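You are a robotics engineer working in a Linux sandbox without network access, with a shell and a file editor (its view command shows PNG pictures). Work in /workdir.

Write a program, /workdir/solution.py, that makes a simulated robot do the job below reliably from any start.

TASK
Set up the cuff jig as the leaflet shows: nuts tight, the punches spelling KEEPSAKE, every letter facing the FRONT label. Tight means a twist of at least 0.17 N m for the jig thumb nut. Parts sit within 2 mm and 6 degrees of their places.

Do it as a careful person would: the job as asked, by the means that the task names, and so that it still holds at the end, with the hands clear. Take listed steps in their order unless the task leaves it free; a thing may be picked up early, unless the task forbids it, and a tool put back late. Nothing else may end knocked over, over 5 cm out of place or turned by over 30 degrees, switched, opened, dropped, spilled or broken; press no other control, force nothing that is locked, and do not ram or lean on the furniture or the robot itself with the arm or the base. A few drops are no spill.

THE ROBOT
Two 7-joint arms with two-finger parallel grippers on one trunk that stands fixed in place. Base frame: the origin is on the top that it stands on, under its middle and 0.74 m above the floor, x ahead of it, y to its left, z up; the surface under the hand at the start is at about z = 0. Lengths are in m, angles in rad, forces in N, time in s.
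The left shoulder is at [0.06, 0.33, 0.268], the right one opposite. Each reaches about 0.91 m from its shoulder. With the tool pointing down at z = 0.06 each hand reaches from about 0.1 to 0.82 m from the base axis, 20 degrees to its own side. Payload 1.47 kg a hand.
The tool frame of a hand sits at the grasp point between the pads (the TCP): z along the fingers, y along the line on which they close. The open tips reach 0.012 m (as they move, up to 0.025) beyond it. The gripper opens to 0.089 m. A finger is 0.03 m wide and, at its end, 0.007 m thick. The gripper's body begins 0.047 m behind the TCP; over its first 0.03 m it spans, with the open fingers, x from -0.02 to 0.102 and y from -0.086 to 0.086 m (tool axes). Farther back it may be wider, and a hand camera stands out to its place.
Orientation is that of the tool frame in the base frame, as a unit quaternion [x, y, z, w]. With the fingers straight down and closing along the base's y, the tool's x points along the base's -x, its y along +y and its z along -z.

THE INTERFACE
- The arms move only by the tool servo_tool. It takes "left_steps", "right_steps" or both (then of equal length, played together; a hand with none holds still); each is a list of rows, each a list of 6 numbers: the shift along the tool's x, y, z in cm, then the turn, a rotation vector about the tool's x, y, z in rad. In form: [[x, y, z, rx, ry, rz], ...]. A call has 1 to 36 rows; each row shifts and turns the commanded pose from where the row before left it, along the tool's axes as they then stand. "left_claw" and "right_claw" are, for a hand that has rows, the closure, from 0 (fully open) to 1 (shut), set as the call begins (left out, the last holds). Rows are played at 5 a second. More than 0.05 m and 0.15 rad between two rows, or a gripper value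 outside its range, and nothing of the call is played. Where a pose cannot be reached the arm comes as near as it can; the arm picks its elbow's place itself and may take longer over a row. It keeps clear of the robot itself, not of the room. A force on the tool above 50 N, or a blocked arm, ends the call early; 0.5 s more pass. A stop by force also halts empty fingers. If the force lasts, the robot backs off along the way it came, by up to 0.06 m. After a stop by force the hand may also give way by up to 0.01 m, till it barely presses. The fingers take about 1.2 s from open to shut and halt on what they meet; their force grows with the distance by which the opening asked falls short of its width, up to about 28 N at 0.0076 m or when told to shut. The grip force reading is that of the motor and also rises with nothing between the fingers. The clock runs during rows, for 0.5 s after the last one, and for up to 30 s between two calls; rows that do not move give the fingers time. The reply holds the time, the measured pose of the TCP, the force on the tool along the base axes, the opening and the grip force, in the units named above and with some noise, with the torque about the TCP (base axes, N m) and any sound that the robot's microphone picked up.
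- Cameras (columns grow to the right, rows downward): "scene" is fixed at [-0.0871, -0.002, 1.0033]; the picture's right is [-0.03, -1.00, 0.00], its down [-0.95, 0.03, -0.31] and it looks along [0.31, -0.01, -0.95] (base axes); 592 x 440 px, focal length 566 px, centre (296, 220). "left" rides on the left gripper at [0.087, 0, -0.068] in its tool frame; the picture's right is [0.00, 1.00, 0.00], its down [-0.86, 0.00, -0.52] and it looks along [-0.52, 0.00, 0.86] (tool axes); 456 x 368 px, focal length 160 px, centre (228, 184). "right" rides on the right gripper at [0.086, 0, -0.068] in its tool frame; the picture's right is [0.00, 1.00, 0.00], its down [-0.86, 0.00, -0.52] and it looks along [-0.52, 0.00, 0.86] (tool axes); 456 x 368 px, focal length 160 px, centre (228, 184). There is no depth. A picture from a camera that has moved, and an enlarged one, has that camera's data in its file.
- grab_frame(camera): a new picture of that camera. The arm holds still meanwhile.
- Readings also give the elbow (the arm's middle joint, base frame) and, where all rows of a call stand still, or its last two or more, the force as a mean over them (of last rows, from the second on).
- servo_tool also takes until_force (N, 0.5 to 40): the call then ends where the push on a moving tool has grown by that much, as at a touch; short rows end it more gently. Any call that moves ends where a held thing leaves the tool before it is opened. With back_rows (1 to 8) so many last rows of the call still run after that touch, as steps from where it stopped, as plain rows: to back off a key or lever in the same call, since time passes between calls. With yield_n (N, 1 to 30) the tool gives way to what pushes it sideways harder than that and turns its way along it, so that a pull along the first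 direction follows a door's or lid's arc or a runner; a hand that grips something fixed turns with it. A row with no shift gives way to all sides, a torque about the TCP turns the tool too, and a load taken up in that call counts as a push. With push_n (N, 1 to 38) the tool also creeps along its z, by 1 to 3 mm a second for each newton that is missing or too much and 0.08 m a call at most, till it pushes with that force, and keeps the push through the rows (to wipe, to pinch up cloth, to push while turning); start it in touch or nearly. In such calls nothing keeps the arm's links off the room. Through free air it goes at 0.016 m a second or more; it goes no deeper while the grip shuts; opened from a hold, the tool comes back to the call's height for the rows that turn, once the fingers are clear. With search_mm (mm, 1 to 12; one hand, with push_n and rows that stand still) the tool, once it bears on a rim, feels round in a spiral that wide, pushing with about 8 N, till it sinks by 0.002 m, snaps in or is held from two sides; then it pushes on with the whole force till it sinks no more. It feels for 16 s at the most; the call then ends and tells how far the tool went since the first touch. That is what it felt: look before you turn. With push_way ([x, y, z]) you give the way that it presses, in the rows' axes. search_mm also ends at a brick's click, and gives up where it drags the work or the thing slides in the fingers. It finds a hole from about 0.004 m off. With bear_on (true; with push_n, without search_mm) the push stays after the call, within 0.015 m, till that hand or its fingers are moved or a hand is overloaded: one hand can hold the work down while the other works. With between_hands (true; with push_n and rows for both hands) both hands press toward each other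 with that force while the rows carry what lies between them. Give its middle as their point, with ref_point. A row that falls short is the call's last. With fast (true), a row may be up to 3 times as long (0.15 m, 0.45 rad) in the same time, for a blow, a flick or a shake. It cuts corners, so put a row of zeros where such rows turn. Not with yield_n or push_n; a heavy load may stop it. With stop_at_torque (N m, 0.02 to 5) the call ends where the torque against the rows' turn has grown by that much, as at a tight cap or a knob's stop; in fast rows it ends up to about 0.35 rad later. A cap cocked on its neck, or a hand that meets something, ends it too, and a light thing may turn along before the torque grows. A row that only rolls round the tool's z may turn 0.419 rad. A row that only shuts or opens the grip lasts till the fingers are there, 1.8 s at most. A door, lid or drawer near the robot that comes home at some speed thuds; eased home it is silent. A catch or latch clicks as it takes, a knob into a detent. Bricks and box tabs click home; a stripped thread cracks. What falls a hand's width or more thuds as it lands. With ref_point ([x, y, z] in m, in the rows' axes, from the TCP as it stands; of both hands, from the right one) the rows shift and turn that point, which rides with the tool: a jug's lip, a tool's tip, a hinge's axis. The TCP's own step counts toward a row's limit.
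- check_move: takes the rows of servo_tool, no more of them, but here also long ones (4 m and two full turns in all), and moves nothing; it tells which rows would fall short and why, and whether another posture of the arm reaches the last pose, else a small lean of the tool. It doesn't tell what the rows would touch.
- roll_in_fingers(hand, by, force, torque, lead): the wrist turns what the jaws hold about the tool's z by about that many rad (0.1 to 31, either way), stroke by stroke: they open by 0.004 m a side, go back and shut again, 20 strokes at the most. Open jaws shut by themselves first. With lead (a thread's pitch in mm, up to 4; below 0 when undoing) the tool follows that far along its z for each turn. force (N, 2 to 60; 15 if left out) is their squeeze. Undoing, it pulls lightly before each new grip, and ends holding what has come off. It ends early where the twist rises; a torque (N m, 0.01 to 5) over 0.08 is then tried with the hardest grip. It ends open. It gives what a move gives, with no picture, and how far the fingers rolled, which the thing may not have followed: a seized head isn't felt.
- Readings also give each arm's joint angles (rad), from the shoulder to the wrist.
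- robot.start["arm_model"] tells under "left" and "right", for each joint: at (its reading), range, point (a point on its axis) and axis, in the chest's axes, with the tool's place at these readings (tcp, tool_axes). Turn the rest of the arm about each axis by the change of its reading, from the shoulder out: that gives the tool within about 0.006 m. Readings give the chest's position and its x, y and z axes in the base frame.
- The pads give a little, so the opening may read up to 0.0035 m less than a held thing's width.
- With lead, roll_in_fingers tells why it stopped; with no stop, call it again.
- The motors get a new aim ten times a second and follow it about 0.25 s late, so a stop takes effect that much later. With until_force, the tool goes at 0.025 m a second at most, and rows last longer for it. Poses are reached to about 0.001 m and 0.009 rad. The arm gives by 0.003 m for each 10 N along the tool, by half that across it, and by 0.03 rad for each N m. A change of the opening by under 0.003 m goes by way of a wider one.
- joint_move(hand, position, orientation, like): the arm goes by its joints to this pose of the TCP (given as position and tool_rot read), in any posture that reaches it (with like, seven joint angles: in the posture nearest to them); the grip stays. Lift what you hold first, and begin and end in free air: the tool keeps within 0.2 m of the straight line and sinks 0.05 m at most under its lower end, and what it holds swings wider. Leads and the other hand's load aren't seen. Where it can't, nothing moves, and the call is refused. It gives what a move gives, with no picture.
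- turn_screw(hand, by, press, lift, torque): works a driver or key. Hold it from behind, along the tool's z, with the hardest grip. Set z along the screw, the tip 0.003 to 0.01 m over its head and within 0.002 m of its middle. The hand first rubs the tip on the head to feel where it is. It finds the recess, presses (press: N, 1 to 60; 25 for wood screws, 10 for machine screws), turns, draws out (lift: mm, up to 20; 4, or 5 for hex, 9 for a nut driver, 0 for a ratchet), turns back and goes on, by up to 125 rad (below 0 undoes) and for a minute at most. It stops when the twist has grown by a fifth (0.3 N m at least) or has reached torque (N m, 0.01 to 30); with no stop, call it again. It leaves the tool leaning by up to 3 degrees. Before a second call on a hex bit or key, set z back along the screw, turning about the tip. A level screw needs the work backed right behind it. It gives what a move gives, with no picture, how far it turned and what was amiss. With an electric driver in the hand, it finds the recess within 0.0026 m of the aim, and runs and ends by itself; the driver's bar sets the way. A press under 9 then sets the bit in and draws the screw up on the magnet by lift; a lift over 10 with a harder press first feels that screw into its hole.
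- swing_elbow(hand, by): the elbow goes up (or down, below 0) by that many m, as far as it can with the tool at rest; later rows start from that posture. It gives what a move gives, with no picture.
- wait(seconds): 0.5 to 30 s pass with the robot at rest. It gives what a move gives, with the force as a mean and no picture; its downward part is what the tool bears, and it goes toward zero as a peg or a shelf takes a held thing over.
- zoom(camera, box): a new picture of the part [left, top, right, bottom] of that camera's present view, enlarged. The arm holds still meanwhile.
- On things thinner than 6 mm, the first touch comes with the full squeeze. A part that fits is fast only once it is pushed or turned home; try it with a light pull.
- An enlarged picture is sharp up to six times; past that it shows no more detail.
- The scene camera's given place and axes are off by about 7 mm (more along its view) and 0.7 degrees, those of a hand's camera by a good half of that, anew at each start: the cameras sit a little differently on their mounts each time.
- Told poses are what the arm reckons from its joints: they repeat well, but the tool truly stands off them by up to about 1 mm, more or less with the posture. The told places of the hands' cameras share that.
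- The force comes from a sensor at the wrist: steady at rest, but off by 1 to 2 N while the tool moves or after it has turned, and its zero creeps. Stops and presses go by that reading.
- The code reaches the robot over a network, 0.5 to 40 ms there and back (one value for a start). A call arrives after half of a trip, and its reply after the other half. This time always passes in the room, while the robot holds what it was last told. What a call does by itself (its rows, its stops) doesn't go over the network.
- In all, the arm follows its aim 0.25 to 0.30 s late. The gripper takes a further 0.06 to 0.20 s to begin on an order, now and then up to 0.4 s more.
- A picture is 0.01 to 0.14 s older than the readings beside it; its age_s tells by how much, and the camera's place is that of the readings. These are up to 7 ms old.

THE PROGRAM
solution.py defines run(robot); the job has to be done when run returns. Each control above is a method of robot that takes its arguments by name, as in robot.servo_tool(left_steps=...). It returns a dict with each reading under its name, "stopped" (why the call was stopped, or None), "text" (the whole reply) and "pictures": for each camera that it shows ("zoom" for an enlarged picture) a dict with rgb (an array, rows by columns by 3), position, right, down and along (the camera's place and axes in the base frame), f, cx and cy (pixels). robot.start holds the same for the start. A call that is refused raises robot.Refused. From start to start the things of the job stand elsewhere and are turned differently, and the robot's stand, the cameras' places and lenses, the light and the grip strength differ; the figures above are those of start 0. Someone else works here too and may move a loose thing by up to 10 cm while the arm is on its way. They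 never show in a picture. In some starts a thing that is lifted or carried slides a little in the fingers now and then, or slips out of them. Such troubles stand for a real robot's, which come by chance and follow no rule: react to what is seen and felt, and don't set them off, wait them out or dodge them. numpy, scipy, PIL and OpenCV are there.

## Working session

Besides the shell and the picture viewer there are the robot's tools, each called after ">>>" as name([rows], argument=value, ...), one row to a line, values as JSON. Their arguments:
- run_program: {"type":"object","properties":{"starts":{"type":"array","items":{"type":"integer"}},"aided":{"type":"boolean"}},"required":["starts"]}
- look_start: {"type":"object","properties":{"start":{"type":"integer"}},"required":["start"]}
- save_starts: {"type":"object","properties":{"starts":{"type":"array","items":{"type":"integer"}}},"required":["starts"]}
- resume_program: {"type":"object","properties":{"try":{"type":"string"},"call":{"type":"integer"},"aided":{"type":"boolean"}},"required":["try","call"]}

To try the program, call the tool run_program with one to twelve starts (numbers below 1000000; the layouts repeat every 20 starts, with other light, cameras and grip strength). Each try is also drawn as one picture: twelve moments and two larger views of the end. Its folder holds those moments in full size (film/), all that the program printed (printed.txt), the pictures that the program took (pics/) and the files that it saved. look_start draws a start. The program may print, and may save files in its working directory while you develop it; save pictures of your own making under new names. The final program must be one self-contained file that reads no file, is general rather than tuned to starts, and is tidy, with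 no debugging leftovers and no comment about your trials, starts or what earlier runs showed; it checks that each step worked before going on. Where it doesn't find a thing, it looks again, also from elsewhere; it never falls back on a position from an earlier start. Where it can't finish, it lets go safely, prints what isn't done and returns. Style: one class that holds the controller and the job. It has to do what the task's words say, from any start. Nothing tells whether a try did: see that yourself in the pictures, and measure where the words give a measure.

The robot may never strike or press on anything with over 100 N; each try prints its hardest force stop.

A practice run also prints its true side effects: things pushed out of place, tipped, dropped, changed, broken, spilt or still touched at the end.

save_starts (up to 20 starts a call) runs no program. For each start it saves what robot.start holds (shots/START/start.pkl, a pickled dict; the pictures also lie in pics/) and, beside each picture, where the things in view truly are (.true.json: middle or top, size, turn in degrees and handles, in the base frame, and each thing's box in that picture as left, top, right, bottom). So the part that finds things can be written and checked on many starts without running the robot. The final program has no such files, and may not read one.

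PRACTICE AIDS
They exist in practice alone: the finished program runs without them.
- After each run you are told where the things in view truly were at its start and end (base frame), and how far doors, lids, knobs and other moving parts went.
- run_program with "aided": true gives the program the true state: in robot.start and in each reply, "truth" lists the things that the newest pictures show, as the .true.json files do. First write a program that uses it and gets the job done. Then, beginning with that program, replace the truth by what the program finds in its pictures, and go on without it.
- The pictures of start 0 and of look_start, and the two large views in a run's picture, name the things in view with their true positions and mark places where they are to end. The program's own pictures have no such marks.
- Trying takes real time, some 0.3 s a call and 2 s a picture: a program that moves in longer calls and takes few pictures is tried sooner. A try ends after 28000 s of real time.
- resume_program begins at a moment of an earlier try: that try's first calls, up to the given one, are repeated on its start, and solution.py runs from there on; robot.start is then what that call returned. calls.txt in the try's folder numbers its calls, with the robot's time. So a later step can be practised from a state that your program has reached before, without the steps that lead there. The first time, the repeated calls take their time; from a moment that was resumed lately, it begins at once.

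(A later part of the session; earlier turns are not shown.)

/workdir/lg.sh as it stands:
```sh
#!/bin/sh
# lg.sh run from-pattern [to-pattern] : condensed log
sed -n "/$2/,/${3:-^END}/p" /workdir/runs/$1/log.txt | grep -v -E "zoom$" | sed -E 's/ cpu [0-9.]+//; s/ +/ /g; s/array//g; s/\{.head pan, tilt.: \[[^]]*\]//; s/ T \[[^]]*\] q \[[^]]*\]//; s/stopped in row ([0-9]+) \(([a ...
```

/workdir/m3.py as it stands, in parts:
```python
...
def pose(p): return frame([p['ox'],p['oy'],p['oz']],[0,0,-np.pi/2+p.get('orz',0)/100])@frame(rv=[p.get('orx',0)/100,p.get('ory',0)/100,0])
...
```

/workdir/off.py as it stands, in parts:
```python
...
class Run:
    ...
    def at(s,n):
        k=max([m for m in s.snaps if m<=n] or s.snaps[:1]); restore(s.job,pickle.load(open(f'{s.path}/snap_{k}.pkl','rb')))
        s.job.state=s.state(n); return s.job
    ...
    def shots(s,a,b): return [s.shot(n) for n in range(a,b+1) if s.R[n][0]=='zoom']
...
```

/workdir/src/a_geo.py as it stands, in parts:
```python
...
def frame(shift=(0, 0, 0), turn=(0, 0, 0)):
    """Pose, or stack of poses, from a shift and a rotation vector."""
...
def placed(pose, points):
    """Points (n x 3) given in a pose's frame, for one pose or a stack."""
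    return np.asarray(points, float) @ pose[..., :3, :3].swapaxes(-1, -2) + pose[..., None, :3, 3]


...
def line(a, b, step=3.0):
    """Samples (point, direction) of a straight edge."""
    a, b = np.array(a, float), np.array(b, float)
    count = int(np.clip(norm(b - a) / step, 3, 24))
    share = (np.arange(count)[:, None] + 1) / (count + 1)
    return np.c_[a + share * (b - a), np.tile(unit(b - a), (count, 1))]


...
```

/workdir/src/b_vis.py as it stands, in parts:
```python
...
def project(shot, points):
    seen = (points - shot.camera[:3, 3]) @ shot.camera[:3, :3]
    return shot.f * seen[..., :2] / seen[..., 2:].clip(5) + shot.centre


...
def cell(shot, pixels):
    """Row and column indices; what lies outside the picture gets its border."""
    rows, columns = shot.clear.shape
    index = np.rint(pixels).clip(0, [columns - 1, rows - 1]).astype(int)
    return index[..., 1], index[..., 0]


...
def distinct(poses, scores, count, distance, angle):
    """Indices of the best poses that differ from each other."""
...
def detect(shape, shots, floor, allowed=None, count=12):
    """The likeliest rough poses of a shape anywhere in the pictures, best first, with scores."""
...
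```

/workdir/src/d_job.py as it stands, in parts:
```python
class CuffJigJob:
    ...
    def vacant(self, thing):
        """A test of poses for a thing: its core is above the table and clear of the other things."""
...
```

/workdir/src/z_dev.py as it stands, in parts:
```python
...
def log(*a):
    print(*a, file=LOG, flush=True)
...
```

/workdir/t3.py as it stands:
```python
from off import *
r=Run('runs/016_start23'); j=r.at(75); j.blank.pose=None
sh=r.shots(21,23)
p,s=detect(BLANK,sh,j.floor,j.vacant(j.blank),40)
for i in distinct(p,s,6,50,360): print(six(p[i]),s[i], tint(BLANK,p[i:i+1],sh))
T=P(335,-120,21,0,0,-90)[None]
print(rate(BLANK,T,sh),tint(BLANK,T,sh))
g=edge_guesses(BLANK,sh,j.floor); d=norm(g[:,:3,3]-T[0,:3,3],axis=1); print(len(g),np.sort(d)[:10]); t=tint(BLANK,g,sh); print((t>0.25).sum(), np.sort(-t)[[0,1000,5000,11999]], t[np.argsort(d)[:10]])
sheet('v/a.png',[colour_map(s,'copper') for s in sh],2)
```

View /workdir/v/a.png

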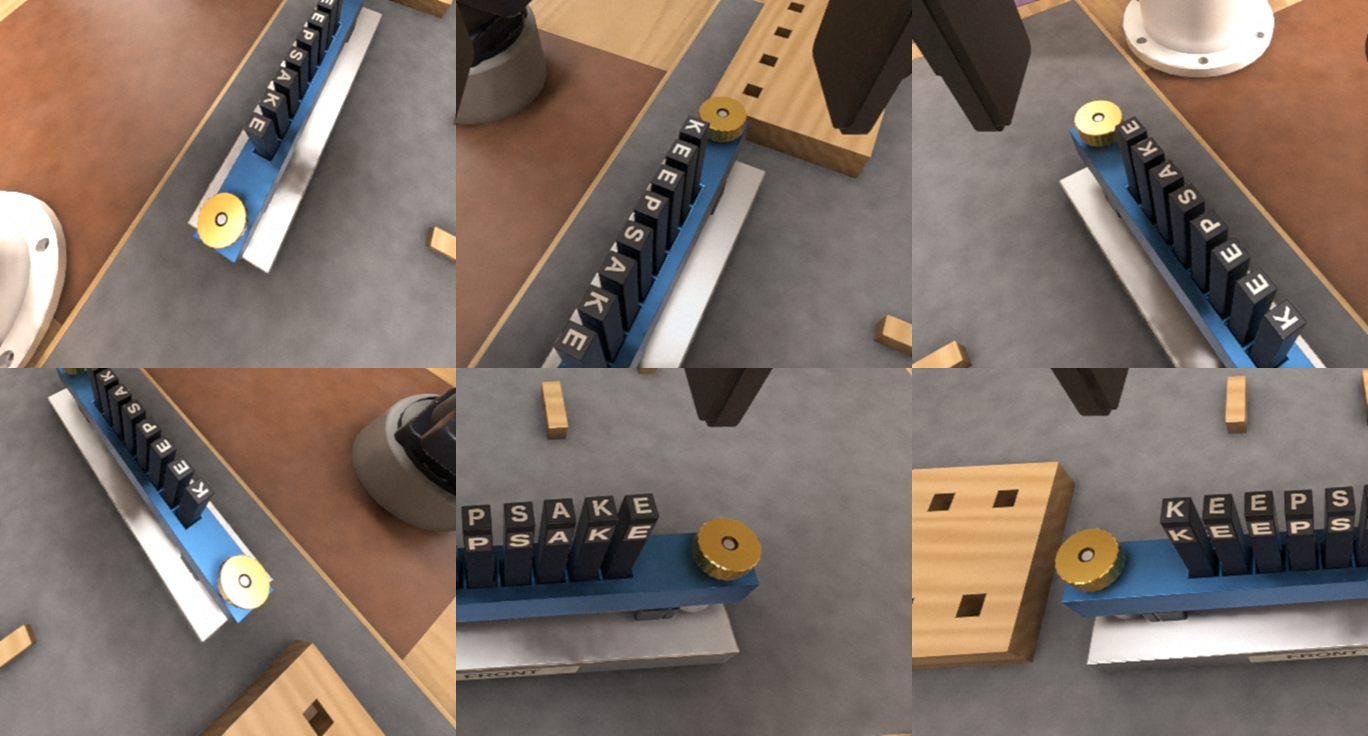

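```bash
cd /workdir && sed -i 's/\[\[0,1000,5000,11999\]\]/[:3]/' t3.py && cat >> t3.py <<'E'
print(j.grey)
for s in sh: print(s.rgb[cell(s,project(s,placed(T[0],line([-75,0,1],[75,0,1],15)[:,:3])))].round())
E
python3 t3.py | tail -24
```

```text
[0.53] [0.21]
2160 [3.24 3.37 3.49 3.53 3.55 3.58 3.63 3.78 3.86 3.92]
478 [-0.79 -0.73 -0.73] [0.18 0.18 0.11 0.16 0.19 0.16 0.18 0.18 0.15 0.14]
[1.04 1.   0.96]
[[204. 164. 125.]
 [205. 163. 124.]
 [204. 165. 125.]
 [204. 160. 120.]
 [202. 158. 117.]
 [204. 160. 119.]
 [202. 153. 112.]
 [202. 152. 110.]
 [201. 150. 109.]
 [196. 142.  99.]]
[[188. 196. 208.]
 [187. 196. 208.]
 [188. 196. 206.]
 [187. 195. 192.]
 [188. 179. 151.]
 [183. 138. 100.]
 [187. 159. 123.]
 [187. 188. 166.]
 [187. 195. 191.]
 [187. 195. 198.]]
```

View /workdir/v/a.png

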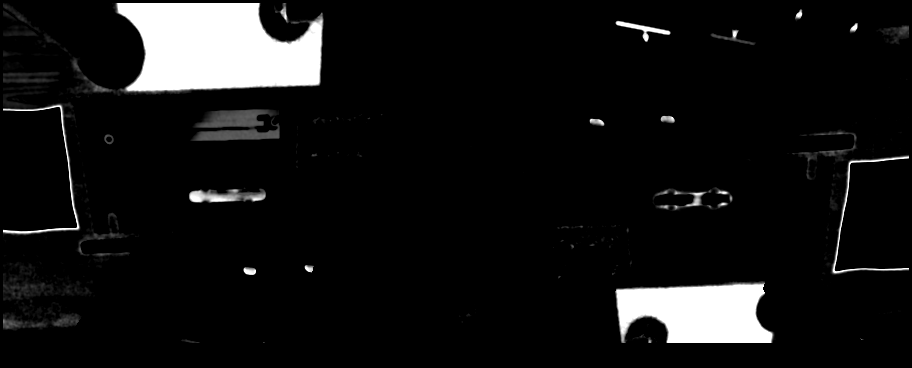

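```bash
cd /workdir && python3 - <<'E'
import re,glob,collections
d=collections.defaultdict(list)
for f in glob.glob('runs/01[3-6]*/log.txt'):
    for l in open(f):
        m=re.match(r'\s+(recognise|track) (\w+ ?\w*)[^>]*-> (None|\[[^]]*\]) (\[.*?\]) ?(ERR \[[^]]*\])?',l)
        if not m: continue
        q=[float(x) for x in re.findall(r'(?<![\d.\-])0\.\d+',re.sub(r"\('chamfer', [^)]*\)",'',m[4]))]
        if not q: continue
        k=m[2].split()[0] if 'punch' in m[2] else m[2].split()[-1]
        e=max(map(abs,map(float,m[5][5:-1].split()))) if m[5] else 0
        d[m[1],k,'None' if m[3]=='None' else 'ok' if e<3 else 'bad'].append(max(q))
for k in sorted(d): print(k,len(d[k]),sorted(d[k])[:10],'..',max(d[k]))
E
cat > t3.py <<'E'
from off import *
from multiprocessing import Pool
NAMES=dict(blank='copper cuff blank',bar='blue guide bar',nut='jig thumb nut')
def one(path):
    r=Run(path); 
    if not r.snaps or r.snaps[0]==0: return ''
    j=r.at(r.snaps[0]); n=int(re.search(r'locate rack call (\d+)',open(path+'/log.txt').read())[1]); j.hand='right'
    sh=r.shots(n-2,n); out=path[5:]
    truth=sh[0].truth+sh[1].truth
    true={p.name:p.pose for p in [j.rack,*j.parts]}
    true['blank']=frame(j.jig.pose[:3,3]+[135,0,13])
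    for p in (j.blank,*j.nuts[::-1],j.bar,j.rack):
        p.pose=None
        if p is j.rack:
            for q in j.punches: q.pose=None
        ps,s=detect(p.shape,sh,j.floor,j.vacant(p),40); o=distinct(ps,s,4,50,360)
        out+=' | '+p.name[:5]+' '+' '.join(('*' if norm((ps[i]-true[p.name])[:2,3])<40 else '')+'%.2f'%s[i] for i in o[:3])
    return out
with Pool(8) as p:
    for o in p.map(one,sorted(glob.glob('runs/01[346]*'))): print(o)
E
nproc; time python3 t3.py
```

```text
('recognise', 'bar', 'bad') 4 [0.47, 0.52, 0.53, 0.62] .. 0.62
('recognise', 'bar', 'ok') 135 [0.56, 0.58, 0.59, 0.59, 0.6, 0.61, 0.62, 0.62, 0.62, 0.62] .. 0.88
('recognise', 'blank', 'bad') 2 [0.47, 0.52] .. 0.52
('recognise', 'blank', 'ok') 47 [0.69, 0.74, 0.74, 0.74, 0.75, 0.75, 0.76, 0.77, 0.77, 0.78] .. 0.87
('recognise', 'jig', 'ok') 69 [0.45, 0.48, 0.58, 0.59, 0.6, 0.6, 0.6, 0.62, 0.63, 0.63] .. 0.78
('recognise', 'nut', 'bad') 3 [0.54, 0.62, 0.64] .. 0.64
('recognise', 'nut', 'ok') 180 [0.73, 0.75, 0.78, 0.8, 0.8, 0.82, 0.82, 0.82, 0.82, 0.83] .. 0.99
('recognise', 'punch', 'None') 71 [0.0, 0.25, 0.32, 0.33, 0.35, 0.36, 0.38, 0.39, 0.45, 0.45] .. 0.97
('recognise', 'punch', 'ok') 139 [0.71, 0.76, 0.77, 0.77, 0.78, 0.79, 0.79, 0.79, 0.8, 0.81] .. 0.96
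('recognise', 'rack', 'ok') 26 [0.71, 0.77, 0.78, 0.79, 0.79, 0.8, 0.8, 0.81, 0.81, 0.81] .. 0.9
('track', 'bar', 'None') 1 [0.18] .. 0.18
('track', 'bar', 'ok') 179 [0.48, 0.48, 0.48, 0.48, 0.48, 0.48, 0.48, 0.48, 0.48, 0.48] .. 0.97
('track', 'blank', 'ok') 23 [0.87, 0.89, 0.91, 0.91, 0.91, 0.91, 0.91, 0.91, 0.92, 0.92] .. 0.96
('track', 'jig', 'None') 1 [0.0] .. 0.0
('track', 'jig', 'ok') 259 [0.62, 0.64, 0.64, 0.64, 0.64, 0.66, 0.68, 0.68, 0.69, 0.71] .. 0.99
('track', 'nut', 'None') 2 [0.01, 0.22] .. 0.22
('track', 'nut', 'ok') 28 [0.9, 0.94, 0.94, 0.94, 0.96, 0.96, 0.96, 0.96, 0.96, 0.97] .. 0.99
('track', 'punch', 'bad') 1 [0.95] .. 0.95
('track', 'punch', 'ok') 130 [0.8, 0.84, 0.85, 0.86, 0.87, 0.87, 0.88, 0.88, 0.88, 0.89] .. 0.99
('track', 'rack', 'None') 6 [0.24, 0.28, 0.28, 0.4, 0.4, 0.4] .. 0.4
('track', 'rack', 'ok') 4 [0.6, 0.64, 0.88, 0.93] .. 0.93
2
013_start0 | blank *0.68 0.48 0.45 | right 0.67 *0.57 | left  *0.72 | guide *0.87 | rack *0.66 0.33 0.32
013_start1 | blank *0.65 0.43 *0.42 | right *0.68 | left  0.68 | guide *0.86 | rack *0.63 *0.34 0.33
013_start10 | blank *0.67 0.40 | right 0.62 *0.61 | left  *0.65 0.60 | guide *0.83 | rack *0.64 0.32 0.31
013_start12 | blank *0.77 0.48 0.41 | right 0.70 | left  *0.74 | guide *0.81 | rack *0.70 0.40 0.39
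013_start15 | blank *0.67 0.44 | right *0.66 0.65 | left  *0.69 0.66 | guide *0.83 | rack *0.62 0.32 0.32
013_start17 | blank *0.67 0.48 0.40 | right 0.71 *0.70 | left  *0.72 0.68 | guide *0.89 | rack *0.64 0.34 0.33
013_start3 | blank *0.58 0.47 0.42 | right *0.73 | left  0.73 *0.64 | guide *0.85 | rack *0.64 0.33 0.33
013_start5 | blank *0.67 | right 0.59 *0.58 | left  *0.61 0.57 | guide *0.87 | rack *0.62 0.33 0.32
014_start10 | blank *0.69 0.40 | right 0.61 *0.60 | left  *0.65 0.58 | guide *0.83 | rack *0.61 0.35 0.34
014_start20 | blank *0.67 0.46 0.44 | right 0.66 *0.64 | left  *0.68 0.60 | guide *0.89 | rack *0.63 *0.43 0.35
014_start21 | blank *0.67 0.52 0.44 | right *0.70 | left  0.69 *0.69 | guide *0.86 | rack *0.61 *0.44 0.33
014_start22 | blank *0.66 0.37 | right 0.69 *0.57 | left  *0.74 | guide *0.85 | rack *0.62 0.36 0.33
014_start25 | blank *0.63 0.44 0.43 | right 0.67 *0.59 | left  *0.68 | guide *0.80 | rack *0.57 0.33 0.31
014_start31 | blank *0.77 0.44 0.43 | right 0.72 *0.61 | left  *0.73 | guide *0.76 | rack *0.75 *0.43 0.37
014_start32 | blank *0.74 0.45 0.42 | right 0.75 | left  *0.75 | guide *0.81 | rack *0.74 0.41 0.39
014_start33 | blank *0.74 0.45 | right *0.73 0.67 | left  0.71 *0.69 | guide *0.87 | rack *0.66 0.32 0.31
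016_start23 | blank 0.48 0.45 0.45 | right *0.73 0.72 | left  *0.74 0.72 | guide *0.84 | rack *0.57 0.34 0.33
016_start24 | blank *0.64 0.44 0.44 | right *0.73 0.70 | left  0.73 *0.73 | guide *0.85 | rack *0.65 0.33 0.33
016_start26 | blank 0.79 *0.67 | right 0.58 *0.57 | left  *0.64 0.57 | guide *0.85 | rack *0.65 0.40 0.31
016_start27 | blank *0.66 0.41 0.41 | right 0.71 *0.59 | left  *0.73 | guide *0.88 | rack *0.63 *0.43 0.37
016_start29 | blank *0.65 0.45 0.42 | right 0.72 *0.62 | left  *0.74 | guide *0.88 | rack *0.63 *0.33 0.32
016_start34 | blank *0.70 0.46 | right 0.66 *0.57 | left  *0.69 | guide *0.83 | rack *0.62 0.34 0.33
016_start36 | blank *0.68 0.46 | right *0.68 0.64 | left  *0.70 0.68 | guide *0.86 | rack *0.64 0.33 0.32
016_start38 | blank *0.70 0.47 0.46 | right *0.73 | left  0.73 *0.63 | guide *0.83 | rack *0.64 0.36 0.34
real	0m31.981s
user	0m57.914s
sys	0m4.004s
```

```bash
cd /workdir && python3 - <<'E'
import re,glob
for f in sorted(glob.glob('runs/01[3-6]*/log.txt')):
    for i,l in enumerate(open(f)):
        m=re.search(r'ERR \[([^]]*)\]',l)
        if m and ('recognise' in l or 'track' in l) and max(map(abs,map(float,m[1].split())))>3: print(f[5:-8],i,re.sub(r' +',' ',l.strip())[:190])
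E
./lg.sh 016_start38 'mount guide bar call 103' 'mount left nut' | grep -v ' joint ' | cut -c1-180
```

```text
013_start10 231 recognise left nut -> [ 228.2 -363.8 23.8 -50.4 -13.1 -143.4] [0.62, 0.55, 0.57] ERR [5.2 4.2 8.8] tilt 0/38.7 cpu 0.1
013_start10 238 recognise left nut -> [ 223.4 -371.8 5.7 -17. -19. -82.1] [0.64, 0.63] ERR [ 0.4 -3.8 -9.3] tilt 0/23.3 cpu 0.1
013_start12 71 recognise right nut -> [ 349.3 -207.4 9. -18.2 -14.8 -100.7] [0.54, 0.35] ERR [ 0.3 -2.4 -6. ] tilt 0/20.5 cpu 0.1
013_start5 722 track punch 4 (P) -> [200.6 -60.3 75.8 0.1 -0.1 -89.6] [0.95] ERR [-0.4 1.7 3.8] tilt 0/0.2 cpu 0.0
013_start5 793 recognise guide bar -> [191.6 -88.1 48.2 -83.4 22.1 -21.8] [('chamfer', 0.0), 0.52, 0.4] ERR [11.6 -8.1 -3.8] tilt 0/85.6 cpu 0.2
013_start5 800 recognise guide bar -> [192.3 -86.1 52.2 0.1 0.2 -28.6] [('chamfer', 56.5), 0.43, 0.47] ERR [12.3 -6.1 0.2] tilt 0/0.2 cpu 0.3
016_start23 83 recognise blank -> [123.2 -5. 1.1 15.1 -16.6 -89. ] [0.52, 0.52, 0.52, 0.52, 0.52] ERR [-211.8 115. -19.9] tilt 0/20.2 cpu 0.3
016_start23 90 recognise blank -> [121.8 -7.2 4.1 -0.1 -0.1 -89.9] [0.47, 0.46, 0.46, 0.46, 0.46] ERR [-213.2 112.8 -16.9] tilt 0/0.1 cpu 0.3
016_start24 53 recognise guide bar -> [ 313.2 -314.8 18.1 -141.9 110.7 0.1] [('chamfer', 95.0), 0.53, 0.33] ERR [ 9.2 -95.8 0.1] tilt 0/179.9 cpu 0.3
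016_start29 48 recognise guide bar -> [ 314.7 -414.7 14.2 7.9 -111.8 -133. ] [('chamfer', 0.0), 0.62, 0.6, 0.61] ERR [-0.3 -0.7 -3.8] tilt 0/80.1 cpu 0.2
>> mount guide bar call 103
 plan guide bar -> ('grasp', ([ -60. , -0. , 19.8, -180. , 0. , 0. ]), 'jig', ([ 0., 0., 44., 0., 0., 0.])) 
 . 105 servo r t 196.5 [ 341.2 -380.3 117.6 172.9 0.2 0.1] w 34.5 F [0.1, 0.3, 0.2] 
 . 106 servo r t 197.7 [ 340.7 -379.3 69. 173. -0.2 0.1] w 34.5 F [-0.1, 0.4, 0.0] 
 track guide bar -> [ 400. -387.4 17.2 -0. -0. -7. ] [0.93] ERR [ 0. 0.6 -0.8] tilt 0/0.0
 . 109 servo r t 198.5 [ 340. -380.5 61.1 172.9 -0.2 0.1] w 34.5 F [0.3, 0.2, 0.0] 
 settle -> None [-0.5 -0.4 0.1 -0.1 0.2 -0.1]
 . 110 servo r t 200.5 [ 340.8 -379.7 36.9 172.9 0.3 -0.5] w 34.5 F [0.0, -0.2, 0.1] 
 . 111 servo r t 202.3 [ 340.8 -380.2 37.1 172.8 0.3 -0.4] w 26.0 F [-1.8, -2.5, 1.0] 
 pick guide bar -> True 
 . 112 servo r t 203.0 [ 340.2 -380.3 44.3 172.9 -0.1 -0.5] w 26.0 F [-0.9, -1.4, -3.3] 
 . 113 servo r t 210.8 [199.4 -60. 153.7 90.5 0. -0.5] w 26.0 F [-0.6, -0.3, -2.5] 
 . 114 servo r t 211.8 [199.5 -60.2 117.4 90.3 0.2 -0.4] w 26.0 F [-0.8, -1.6, -2.4] 
 carry guide bar -> None 
 track jig -> [ 199.9 -119.3 8.1 0. 0. -89.8] [0.98] ERR [-0.1 0.7 -0.4] tilt 0/0.0
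 sight guide bar -> [2] slid [-2.2 0. 6.8 0. -6.1 0. ] ERR [0. 2.8 0.2] tilt 7/5.9
 . 117 servo r t 214.3 [200.4 -58.4 109.9 90.2 5.8 0.1] w 26.0 F [-0.4, 0.0, -2.6] 
 . 118 servo r t 215.0 [199.9 -59.5 109.5 90.2 6.3 -0.2] w 26.0 F [-0.4, 0.1, -2.5] 
 settle -> None [ 0.2 -0.5 0.2 -0.2 -0.2 -0.1]
 track jig -> [ 199.9 -119.3 8.1 0. 0. -89.8] [1.0] ERR [-0.1 0.7 -0.4] tilt 0/0.0
 sight guide bar -> [2] slid [-0. 0. 0.7 0. -0.3 -0. ] ERR [ 0.1 3. -1.1] tilt 1/0.2
 . 121 servo r t 217.2 [199.8 -58.1 109.3 90.2 6.4 -0.1] w 26.0 F [-0.4, -0.2, -2.3] 
 . 122 servo r t 218.0 [198.7 -58.8 109.6 90.2 6.6 0.1] w 26.0 F [-0.4, -0.2, -2.6] 
 . 123 servo r t 218.7 [199.7 -59.2 109. 90.2 6.6 0.1] w 26.0 F [-0.3, -0.2, -2.2] 
 . 124 servo r t 219.5 [199.9 -58.1 110.4 90.7 6.4 0.1] w 26.0 F [-0.1, -0.3, -2.6] 
 settle -> None [0.2 0.7 0.8 0.1 0.1 0.4]
 . 125 servo r t 220.9 [200.7 -58.6 104.4 90.7 6.7 0.1] w 26.0 F [0.1, 0.0, -2.5] TOUCH 4
 lower [ 199.7 -58.8 72.6 124.2 -123.7 7. ] -> 31.830543029039376 
 . 126 servo r t 221.6 [198.9 -59.2 109.4 90.1 6. 0.2] w 26.0 F [0.0, 0.0, -2.4] 
 track jig -> [ 199.8 -119.3 8.1 0. 0. -89.8] [1.0] ERR [-0.2 0.7 -0.4] tilt 0/0.0
 sight guide bar -> [2] slid [ 0. 0. 0.6 0. -0.3 -0. ] ERR [-0.1 2.4 -0.5] tilt 1/0.4
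 . 129 servo r t 223.8 [200.3 -58.3 109.8 90.1 6.5 -0.3] w 26.0 F [-0.1, -0.2, -2.4] 
 . 130 servo r t 224.6 [199.1 -59.1 109.4 90.1 6.5 -0.3] w 26.0 F [0.0, -0.1, -2.5] 
 . 131 servo r t 225.4 [199.1 -59.1 109.7 90.2 6.3 0.3] w 26.0 F [0.1, 0.1, -2.6] 
 . 132 servo r t 226.1 [200.2 -58.2 109.9 90.2 6.6 0. ] w 26.0 F [0.0, -0.1, -2.3] 
 settle -> None [ 0.6 0.6 0.3 -0.2 0. -0. ]
 . 133 servo r t 227.5 [200.6 -57.7 104.5 90.2 6.3 0. ] w 26.0 F [0.0, 2.5, -2.7] TOUCH 4
 lower [ 199.6 -58.8 72.6 124.2 -123.8 6.9] -> 31.895845491317417 
 . 134 servo r t 228.2 [199.1 -59.8 109.2 90.2 6.6 0. ] w 26.0 F [0.2, 0.1, -2.4] 
 track jig -> [ 199.9 -119.3 8.1 0. 0. -89.8] [1.0] ERR [-0.1 0.7 -0.4] tilt 0/0.0
 sight guide bar -> [2] slid [ 0.2 -0. 0.1 0. -0.2 -0.1] ERR [0.3 2.5 0.5] tilt 1/0.4
 . 137 servo r t 230.6 [200.4 -58.5 109.8 90.2 6.3 0. ] w 26.0 F [0.0, -0.1, -2.5] 
 . 138 servo r t 231.3 [199.1 -58.3 108.8 90.2 6.3 0. ] w 26.0 F [-0.2, 0.0, -2.2] 
 . 139 servo r t 232.1 [200.4 -58.6 109.3 90.2 6.3 0. ] w 26.0 F [0.0, -0.1, -2.4] 
 . 140 servo r t 232.8 [199.4 -58.3 109.7 90.2 6.3 0. ] w 26.0 F [-0.1, 0.0, -2.3] 
 settle -> None [-0.4 0.4 0.5 -0. 0. 0. ]
 . 141 servo r t 234.2 [199.3 -58.8 104.7 90.2 6.5 0. ] w 26.0 F [0.0, -0.2, -2.8] TOUCH 4
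 lower [ 199.8 -58.7 72.2 124.2 -123.9 6.8] -> 32.48995819286051 
 . 142 servo r t 235.0 [200.2 -58.9 108.8 90.2 5.9 -0.1] w 26.0 F [0.0, 0.2, -2.3] 
 track jig -> [ 200. -119.3 8.1 0. 0. -89.9] [1.0] ERR [-0. 0.7 -0.4] tilt 0/0.0
 sight guide bar -> [2] slid [ 0. -0. 0.5 0. -0.1 -0. ] ERR [-0.6 2.8 -1.1] tilt 1/0.4
 . 145 servo r t 237.2 [199.7 -58.7 109.8 90.2 6.1 -0.1] w 26.0 F [0.2, 0.0, -2.5] 
 settle -> None [-0.1 0.2 0.1 0.2 -0.1 0. ]
 . 146 servo r t 238.5 [199.9 -58.4 104.6 90.2 6.5 0. ] w 26.0 F [-0.3, 0.0, -1.6] TOUCH 4
 lower [ 199.8 -58.9 72.7 124.2 -123.9 6.8] -> 31.949091544666672 
 . 147 servo r t 239.3 [199.8 -59.8 109.8 90.3 6.2 0. ] w 26.0 F [-0.1, -0.2, -2.3] 
 track jig -> [ 199.9 -119.3 8.1 0. 0. -89.9] [1.0] ERR [-0.1 0.7 -0.4] tilt 0/0.0
 sight guide bar -> [2] slid [-0. -0. 0.5 -0. -0.1 -0. ] ERR [ 0.1 2.8 -0.8] tilt 0/0.1
 . 150 servo r t 241.4 [199.6 -58.6 109.5 90.2 6.1 -0.1] w 26.0 F [0.2, -0.2, -2.5] 
 . 151 servo r t 242.1 [199.6 -58.6 109.7 89.7 6.3 -0. ] w 26.0 F [0.1, -0.3, -2.5] 
 . 152 servo r t 242.9 [199.5 -58.7 109.1 90.3 6.1 0.1] w 26.0 F [-0.1, -0.2, -2.7] 
 . 153 servo r t 243.7 [199.9 -59.5 109.1 90.2 6.1 -0.1] w 26.0 F [0.1, -0.1, -2.3] 
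 settle -> None [ 0.1 -0.6 -0.6 0.1 -0.1 0.1]
 . 154 servo r t 245.1 [200.3 -59.1 104.5 90.3 6.5 0. ] w 26.0 F [-0.3, -0.3, -1.0] TOUCH 4
 lower [ 199.8 -58.9 72.7 124.2 -124. 6.8] -> 31.838663260230618 
 . 155 servo r t 245.8 [199.2 -58.9 109. 89.8 6.2 -0. ] w 26.0 F [-0.1, 0.0, -2.4] 
 track jig -> [ 199.9 -119.3 8.1 0. 0. -89.8] [1.0] ERR [-0.1 0.7 -0.4] tilt 0/0.0
 sight guide bar -> [2] slid [ 0.2 -0. -0.3 0. 0.3 -0.1] ERR [0. 2.6 0.1] tilt 0/0.4
 . 158 servo r t 248.0 [200.3 -59. 109.8 90.3 5.7 -0.1] w 26.0 F [0.2, -0.1, -2.4] 
 . 159 servo r t 248.7 [200.4 -58.9 109. 89.9 5.8 -0. ] w 26.0 F [0.1, 0.0, -2.2] 
 . 160 servo r t 249.5 [198.8 -59.5 109.4 89.9 5.8 -0. ] w 26.0 F [-0.2, -0.4, -2.5] 
 . 161 servo r t 250.3 [200.4 -58.6 109.9 90.4 5.7 0. ] w 26.0 F [-0.1, -0.1, -2.3] 
 settle -> None [0.6 0.3 0.6 0.1 0. 0.3]
 . 162 servo r t 251.7 [199.8 -57.8 102.8 90.3 5.9 0.3] w 26.0 F [-0.4, 0.9, -2.4] TOUCH 5
 . 163 servo r t 253.1 [200.6 -57.8 96.9 90.2 5.8 0.2] w 26.0 F [-0.5, 0.9, -2.8] TOUCH 4
 . 164 servo r t 254.3 [200. -57.7 93.5 90.4 5.8 0.2] w 26.0 F [-0.1, 1.1, -2.6] TOUCH 4
 . 165 servo r t 255.4 [200.2 -57.7 91.6 90.3 5.8 0.2] w 26.0 F [-0.1, 1.5, -2.5] TOUCH 3
 lower [ 199.8 -58.9 72.3 124.4 -124.2 6.3] -> 19.26541590977436 
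 . 166 servo r t 256.4 [199.2 -59.9 109. 90.4 5.9 0.1] w 26.0 F [-0.1, 0.1, -2.5] 
 track jig -> [ 199.8 -119.3 8.1 0. 0. -89.8] [1.0] ERR [-0.2 0.7 -0.4] tilt 0/0.0
 sight guide bar -> [2] slid [ 0.1 0. -0. 0. 0.3 -0. ] ERR [-0.4 2.7 -0.3] tilt 1/0.1
 . 169 servo r t 258.6 [200.3 -59.1 109.6 89.8 5.7 -0.3] w 26.0 F [0.0, -0.1, -2.4] 
 . 170 servo r t 259.4 [199.4 -58.8 109.8 90.3 5.9 0.3] w 26.0 F [0.1, -0.1, -2.5] 
 . 171 servo r t 260.2 [199.4 -58.9 109.8 90.3 5.9 0.3] w 26.0 F [0.0, -0.1, -2.4] 
 . 172 servo r t 260.9 [200.6 -59.3 109.1 89.8 5.7 -0.3] w 26.0 F [0.1, 0.0, -2.2] 
 settle -> None [ 0.9 -0.4 -0.4 0.2 -0.3 -0.3]
 . 173 servo r t 262.3 [200.6 -59. 104.3 89.7 6.3 -0.3] w 26.0 F [-0.1, -0.3, -2.4] TOUCH 4
 lower [ 199.7 -58.9 72.5 124.4 -124.1 6.4] -> 31.808257131592214 
 . 174 servo r t 263.0 [199.2 -59. 109.6 90.5 5.1 0.3] w 26.0 F [0.0, 0.1, -2.5] 
 put guide bar -> None 
 plan guide bar -> ('grasp', ([-60.3, -0. , 20.1, 179.7, 0. , 9.6]), None, ([ 284. , -226. , 18.1, -0. , -0. , -90. ])) 
 . 175 servo r t 266.5 [ 284.1 -165.8 86.1 89.8 6.4 -0.4] w 26.0 F [0.2, -0.2, -2.4] 
 carry guide bar -> None 
 sight guide bar -> [2] [0.85, 0.85, 0.67, 0.46, 0.4, 0.38, 0.36, 0.32, 0.23, 0.15, 0.15, 0.21, 0.16, 0.97] slid [ 2.1 0. 0.3 0. -0.5 -0. ] ERR [ 0. 0.7 -0.8] tilt 1/0.5
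 . 178 servo r t 269.1 [ 283.1 -162.8 43.6 89.8 6.5 0.2] w 26.0 F [0.2, -0.2, -2.0] 
 . 179 servo r t 269.9 [ 284.3 -163.7 44. 89.8 6.5 0.2] w 26.0 F [0.0, -0.1, -2.5] 
 settle -> None [ 0.2 -0.3 0.3 0.2 0.1 -0.1]
 sight guide bar -> [2] [0.82, 0.78, 0.61, 0.38, 0.3, 0.32, 0.29, 0.3, 0.25, 0.22, 0.23, 0.23, 0.23, 0.62] slid [ 0. 0. -0.5 0. 0.6 -0. ] ERR [ 0. 2.9 -0.3] tilt 0/1.0
 . 182 servo r t 272.4 [ 284.5 -166. 44. 90.2 5.6 -0.1] w 26.0 F [0.2, 0.1, -2.5] 
 . 183 servo r t 273.1 [ 284.3 -166.1 44.7 90.2 5.7 0. ] w 26.0 F [-0.1, -0.2, -2.5] 
 . 184 servo r t 273.9 [ 284.1 -165.7 43.8 89.7 5.9 0.1] w 26.0 F [0.0, -0.1, -2.2] 
 . 185 servo r t 274.7 [ 284.2 -165.9 44.6 90.2 5.1 -0.1] w 26.0 F [0.2, 0.0, -2.4] 
 settle -> None [ 0.1 -0. 0.2 0.4 -0.1 0.3]
 . 186 servo r t 275.8 [ 284.3 -165.5 37.9 90.2 5.7 0. ] w 26.0 F [-0.2, 0.7, 0.0] 
 lower [ 284.1 -165.9 38.4 124.4 -124.5 6. ] -> -0.5025759778484797 
 put guide bar -> [ 284. -226. 18.1 -0. -0. -90. ] 
 . 187 servo r t 276.8 [ 283.9 -166.2 36.8 90.1 5.2 0. ] w 34.5 F [-0.9, -0.6, 0.4] 
 . 188 servo r t 278.0 [ 283.6 -165.3 71.7 90.2 5.2 -0.2] w 34.8 F [0.1, -0.2, -0.1] 
 . 189 servo r t 279.5 [ 283.6 -165.8 71.7 90.2 5.2 0. ] w 88.7 F [0.1, -0.1, 0.2] 
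>> locate guide bar call 189
 . 190 servo r t 280.5 [ 284. -165.6 117.1 90.2 5.1 -0.2] w 88.7 F [0.1, 0.0, -0.1] 
 recognise guide bar -> [ 284.7 -228.1 17.4 0.1 0.1 -89.8] [('chamfer', 0.0), 0.72, 0.28, 0.46] ERR [ 0.7 -0.1 -0.6] tilt 0/0.2
 recognise guide bar -> [ 284.7 -228. 17.4 0.1 0.1 -89.8] [('chamfer', -111.0), 0.79, 0.28, 0.39] ERR [ 0.7 0. -0.6] tilt 0/0.1
 seated guide bar -> False [108.7 84.4 -34.8 -0. 0.1 0.1]
>> mount guide bar call 200
 plan guide bar -> ('grasp', ([ -5.1, 0. , 19.1, 0. , 165. , 0. ]), 'jig', ([ 0., 0., 44., 0., 0., 0.])) 
 . 202 servo r t 307.8 [ 284.9 -223.3 120. -89.8 -14.9 -0.1] w 34.8 F [0.2, 0.0, 0.0] 
 . 203 servo r t 308.9 [ 284.3 -222.8 67.7 -89.9 -14.9 -0.3] w 34.8 F [0.3, 0.1, 0.1] 
 track guide bar -> [ 284.5 -227.6 17.3 0.1 0.1 -89.9] [0.92] ERR [ 0.5 0.4 -0.7] tilt 0/0.1
 . 206 servo r t 309.9 [ 284.4 -222. 60.8 -90.1 -14.9 0.4] w 34.8 F [0.4, -0.2, -0.1] 
 settle -> None [-0. 0.5 0.4 0.1 -0.4 -0. ]
 . 207 servo r t 311.8 [ 284.7 -223.2 36.8 -89.9 -14.9 -0.2] w 34.8 F [0.0, 0.2, 0.2] 
 . 208 servo r t 313.8 [ 284.5 -223.2 36.8 -89.9 -14.9 -0.2] w 26.0 F [-0.5, 0.1, 0.1] 
 pick guide bar -> True 
 . 209 servo r t 314.5 [ 284.3 -223.5 43.9 -89.8 -15. -0.2] w 26.0 F [-0.2, -0.3, -2.8] 
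 . 210 servo r t 317.7 [ 200.1 -113.5 118.8 -90. -15. 0.2] w 26.0 F [0.0, -0.1, -2.6] 
 carry guide bar -> None 
 track jig -> None [0.0] 
 sight guide bar -> [2] slid [-0.5 -0. -0.2 -0. -0.5 -0.1] ERR [ 0.2 -0. -0.4] tilt 0/0.5
>> locate jig call 212
 . 213 servo r t 320.7 [ 200.7 -114.4 162.6 -90. -15. 0.2] w 26.0 F [0.1, 0.2, -2.4] 
 recognise jig -> None 
 recognise jig -> None 
 recognise jig -> [ 200. -120.6 8.1 0. 0. -89.5] [0.58] ERR [ 0. -0.6 -0.4] tilt 0/0.0
 . 238 servo r t 374.3 [ 260.1 -432.7 162.5 -87.2 -0.2 -0. ] w 26.0 F [0.0, -0.1, -2.3] 
 recognise jig -> [ 200.2 -119.3 8.1 -0. 0. -90. ] [0.45] ERR [ 0.2 0.7 -0.4] tilt 0/0.0
 . 245 servo r t 392.9 [ 200.3 -114.1 118.8 -89.5 -15. 0.1] w 26.0 F [0.0, -0.1, -2.6] 
 carry guide bar -> None 
 track jig -> [ 200.1 -119. 8.1 -0. -0. -89.9] [1.0] ERR [ 0.1 1. -0.4] tilt 0/0.0
 sight guide bar -> [2] slid [-0.4 -0. 6.4 -0. -0.7 0. ] ERR [ 0.4 -0.2 0.2] tilt 0/0.7
 . 248 servo r t 395.3 [ 200.6 -112.2 114.7 -90. -14.6 0.1] w 26.0 F [0.0, -0.1, -2.4] 
 settle -> None [ 0.5 -0.1 -0.1 -0.2 -0.1 -0.1]
 track jig -> [ 200.3 -119.6 8.1 -0. 0. -89.9] [0.92] ERR [ 0.3 0.4 -0.4] tilt 0/0.0
 sight guide bar -> [2] slid [-0.1 0. 0.3 0. -0.1 -0. ] ERR [-0.4 -0.3 -1.2] tilt 0/0.4
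 . 251 servo r t 397.3 [ 200.7 -112.6 115.1 -89.9 -13.9 -0.3] w 26.0 F [0.2, 0.2, -2.4] 
 settle -> None [ 0.4 0.1 0. 0.3 0.3 -0. ]
 . 252 servo r t 400.8 [ 200. -113.5 77.5 -90.1 -14.5 -0.2] w 26.0 F [-0.2, 0.0, -2.3] TOUCH 13
 lower [ 200.3 -112.7 78.1 119.7 119.8 -14.9] -> -0.5917844308162898 
 put guide bar -> [ 200.3 -119.6 52.1 -0. 0. -89.9] 
 . 253 servo r t 402.0 [ 200. -113.6 77.4 -90. -14. -0.3] w 34.5 F [-0.1, -0.2, 0.2] 
 . 254 servo r t 403.2 [ 199.8 -113.3 112.3 -90. -13.9 -0.2] w 34.5 F [0.0, -0.1, 0.0] 
 . 255 servo r t 404.7 [ 199.9 -113.1 112.2 -90. -13.9 -0.2] w 88.7 F [-0.1, -0.1, -0.2] 
>> locate guide bar call 255
 . 256 servo r t 405.5 [ 200. -113.1 119.6 -90. -13.9 -0.2] w 88.7 F [-0.2, -0.2, 0.0] 
 recognise guide bar -> [ 200.4 -119.9 51.6 0.1 0.1 -90.1] [('chamfer', 0.0), 0.72, 0.52, 0.52] ERR [ 0.4 0.1 -0.4] tilt 0/0.1
 recognise guide bar -> [ 200.4 -119.8 51.5 -0. -0. -90.1] [('chamfer', -90.5), 0.79, 0.39, 0.46] ERR [ 0.4 0.2 -0.5] tilt 0/0.0
 seated guide bar -> True [ 0.5 0.2 -0.6 0. -0. -0.2]
 seated guide bar -> True [ 0.5 0.2 -0.6 0. -0. -0.2]
>> mount left nut call 266
```

```bash
cd /workdir && ./lg.sh 016_start24 'mount punch 6 .A. call 400' 'mount punch 6 .A. call 429' | grep -v -E ' joint |settle' | cut -c1-170 | head -32; echo ....; ./lg.sh 016_start24 'mount punch 8 .E. call 463' 'mount punch 8 .E. call 491' | grep -v -E ' joint |settle' | cut -c1-170 | head -20; echo ....; ./lg.sh 016_start36 'mount right nut call 158' 'mount right nut call 192' | grep -v -E ' joint |settle' | cut -c1-170 | head -24
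```

```text
>> mount punch 6 (A) call 400
 plan punch 6 (A) -> ('grasp', ([ 10. , 0. , 39.8, 0. , 180. , 0. ]), 'guide bar', ([21., 0., 20., 0., 0., 0.])) 
 . 401 servo r t 1009.0 [ 199.6 -138.5 162.5 90.2 0.2 0.1] w 19.1 F [0.0, 0.2, 0.0] 
 . 403 servo r t 1013.7 [199.6 102.2 162.4 -92.3 -0. -0.2] w 19.1 F [-0.1, 0.0, -0.1] 
 . 404 servo r t 1014.9 [200.1 102.8 119.7 -92.3 -0.5 0. ] w 19.1 F [0.2, 0.1, -0.1] 
 track punch 6 (A) -> [200.1 112.8 47.7 -0.7 -0.4 -92.5] [0.95] ERR [ 0.1 -0.2 0.7] tilt 0/0.7
 . 406 servo r t 1015.7 [200.1 103.6 111.5 -92.8 -0.7 -0.3] w 19.1 F [-0.2, -0.1, -0.3] 
 . 407 servo r t 1017.5 [199.5 103.3 87.5 -92.3 -0.7 -0.1] w 19.1 F [0.2, 0.3, 0.0] 
 . 408 servo r t 1019.2 [199.6 103.2 87.3 -92.3 -0.7 -0.1] w 10.1 F [0.2, 0.5, 0.1] 
 pick punch 6 (A) -> True 
 . 409 servo r t 1020.3 [199.7 103.3 115.2 -92.3 -0.7 -0.3] w 10.1 F [0.1, -0.7, -0.3] 
 . 410 servo r t 1025.7 [ 198.7 -151.5 150.9 -90.1 -0.1 0.1] w 10.1 F [0.2, 0.2, -0.4] 
 carry punch 6 (A) -> None 
 track guide bar -> [ 199.4 -120.4 52. 0. 0. -90.1] [0.84] ERR [ 0.4 -0.4 0. ] tilt 0/0.0
 sight punch 6 (A) -> [2] slid [-1.7 0. 3.5 -0. 4.5 0. ] ERR [-0.2 -2.2 -3.3] tilt 1/4.4
 put punch 6 (A) -> None 
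 plan punch 6 (A) -> ('grasp', ([ 4.9, -0. , 43.7, -0. , 175.5, -0. ]), 'rack', ([ 17., 30., 39., 0., 0., 180.])) 
 . 412 servo r t 1034.4 [260.5 84. 183.2 90.1 -4.8 -0.1] w 10.1 F [0.3, -0.1, -0.4] 
 . 413 servo r t 1035.5 [260.8 83.2 130.6 90.1 -4.7 -0.2] w 10.1 F [0.2, 0.0, -0.1] 
 carry punch 6 (A) -> None 
 track rack -> [230.3 95.3 8.5 -0. -0. -90. ] [0.93] 
 sight punch 6 (A) -> [2] slid [-0.6 0. -0.3 -0. -1.6 0. ] ERR [ 0.9 2.1 -2.8] tilt 4/1.9
 . 415 servo r t 1037.0 [261.1 84.1 120.7 89.6 -2.5 -0.1] w 10.1 F [0.1, 0.0, -0.3] 
 . 416 servo r t 1037.8 [259.4 84.7 119.3 90. -3. 0.2] w 10.1 F [0.3, 0.2, -0.2] 
 . 417 servo r t 1038.5 [260.5 83.1 119.8 90.1 -2.6 -0. ] w 10.1 F [0.0, 0.4, -0.4] 
 track rack -> [229.9 95.4 8.6 -0. -0. -89.9] [0.64] 
 sight punch 6 (A) -> [2] slid [-0.6 0. -0.3 -0. -1.6 0. ] ERR [ 0.5 2.4 -2.4] tilt 2/0.2
 . 419 servo r t 1040.1 [259.8 84.2 119.5 90.1 -3.2 -0.2] w 10.1 F [0.0, -0.4, 0.0] 
 . 420 servo r t 1043.0 [260.4 85.2 89.2 90.1 -3.4 -0.2] w 10.1 F [0.2, 2.8, 0.0] 
 lower [ 260. 84. 90.8 -126. 125.7 3.1] -> -1.5818057171350404 
 put punch 6 (A) -> [260. 78.5 47.6 -0. 0. 90.1] 
 . 421 servo r t 1044.0 [260.4 84.5 88.7 90.1 -3.1 0.2] w 19.1 F [0.0, 0.1, 0.1] 
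....
>> mount punch 8 (E) call 463
 plan punch 8 (E) -> ('grasp', ([ 10. , 0. , 39.8, 0. , 180. , 0. ]), 'guide bar', ([49., 0., 20., 0., 0., 0.])) 
 . 464 servo r t 1115.0 [ 199.2 -165.4 163.4 90. 0.2 -0.3] w 19.1 F [0.0, -0.1, -0.2] 
 . 466 servo r t 1119.7 [199.9 136.6 162.8 -89.4 0.2 0.2] w 19.1 F [0.0, -0.3, -0.5] 
 . 467 servo r t 1120.8 [199.9 137. 119.2 -89.4 0.2 0.2] w 19.1 F [-0.1, -0.3, -0.5] 
 track punch 8 (E) -> [200.5 147.1 47.5 0.2 0.3 -89.8] [0.94] ERR [0.5 0.1 0.5] tilt 0/0.3
 . 469 servo r t 1121.6 [201.3 136.2 111.4 -89.8 0.6 0. ] w 19.1 F [0.0, -0.1, -0.2] 
 . 470 servo r t 1123.6 [200.4 137.5 86.4 -89.8 0.2 0.2] w 19.1 F [-0.3, 0.3, -0.2] 
 . 471 servo r t 1125.5 [200.4 137.6 86.6 -89.8 0.3 0.2] w 10.1 F [-0.1, 0.6, 0.0] 
 pick punch 8 (E) -> True 
 . 472 servo r t 1126.7 [199.9 136.6 114.9 -89.8 0.2 0.2] w 10.1 F [0.0, -0.1, -0.8] 
 . 473 servo r t 1133.1 [ 200. -178.7 150. -90. 0.1 -0.2] w 10.1 F [-0.4, 0.1, -0.9] 
 carry punch 8 (E) -> None 
 track guide bar -> [ 199.2 -120.4 52. 0. 0. -90.1] [0.68] ERR [ 0.2 -0.4 0. ] tilt 0/0.0
 sight punch 8 (E) -> [2] slid [-3.5 -0. 2.3 0. -1.3 0. ] ERR [-0.2 -2.2 -1.3] tilt 0/1.3
 put punch 8 (E) -> None 
 plan punch 8 (E) -> ('grasp', ([ 7.4, 0. , 41.2, 0. , -178.7, -0. ]), 'rack', ([-51., -30., 39., 0., 0., 0.])) 
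 . 475 servo r t 1140.1 [200.4 140. 127.7 -90.3 1.4 0.2] w 10.1 F [0.0, 0.0, -0.4] 
 carry punch 8 (E) -> None 
 track rack -> [230.3 95.8 8.6 -0. 0. -90.1] [1.0] 
....
>> mount right nut call 158
 plan right nut -> ('grasp', ([ -4.9, 2.8, 23.6, 42.8, 159.8, -5.6]), 'jig', ([ 92., 0., 67., 0., 0., -30.])) 
 . 160 servo r t 289.8 [ 240.6 -355.9 245.4 175.8 -15. -0.3] w 32.0 F [-0.1, 0.1, 0.5] 
 . 161 servo r t 292.1 [ 240.9 -357. 70.2 175.1 -15. 0.3] w 32.0 F [-0.3, 0.1, 0.0] 
 track right nut -> [ 234.9 -355.1 14.8 0. -0. -154.5] [1.0] ERR [-0.1 -0.1 -0.2] tilt 0/0.0
 . 163 servo r t 293.0 [ 240.4 -354.7 62.5 175.8 -14.8 -0.3] w 32.0 F [-0.1, -0.3, 0.1] 
 . 164 servo r t 295.0 [ 240.5 -355.8 38.6 175. -14.9 0.3] w 32.0 F [-0.2, -0.1, 0.2] 
 . 165 servo r t 297.0 [ 240.7 -355.8 38.7 175.1 -14.9 0.3] w 24.0 F [0.2, 0.0, 0.4] 
 pick right nut -> True 
 . 166 servo r t 297.8 [ 240.3 -355.8 46.8 175.1 -14.9 0.3] w 24.0 F [-0.1, 0.1, 0.0] 
 . 167 servo r t 299.0 [ 241.1 -356.1 74.3 175. -14.6 0.4] w 0.0 F [-0.1, 0.0, 0.4] stopped in row 3 (right hand): the held thing left the tool; the commanded pose is now
 carry right nut -> None 
 put right nut -> None 
 . 168 servo r t 300.1 [ 240.3 -355.9 73.4 175. -14.7 0.4] w 32.0 F [-0.3, 0.2, 0.4] 
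 . 169 servo r t 301.3 [ 239.5 -355.8 108.6 175. -14.6 0.4] w 32.0 F [-0.1, 0.1, 0.1] 
 . 170 servo r t 302.9 [ 239.6 -355.8 108.5 175. -14.7 0.4] w 88.4 F [-0.1, 0.0, 0.3] 
>> locate right nut call 170
 recognise right nut -> [ 234. -356.2 13.9 -0. -0. -175.6] [0.97, 0.5, 0.5] ERR [ 0. -0.2 -1.1] tilt 0/0.0
>> review call 176
 . 177 servo r t 314.8 [ 282.6 -362.5 162.5 -68.4 -0.1 0.1] w 88.4 F [0.2, 0.5, -0.2] 
>> locate jig call 177
 recognise jig -> [ 200.4 -120.1 7.9 -0. -0. -90. ] [0.71] ERR [ 0.4 -0.1 -0.6] tilt 0/0.0
 recognise left nut -> [200.4 -27.5 74.3 0. -0. 82.2] [0.93, 0.5] ERR [ 0.4 0.5 -0.7] tilt 0/0.0
 seated left nut -> True [ -0.7 -0. -0.6 0. -0. 172.2]
```

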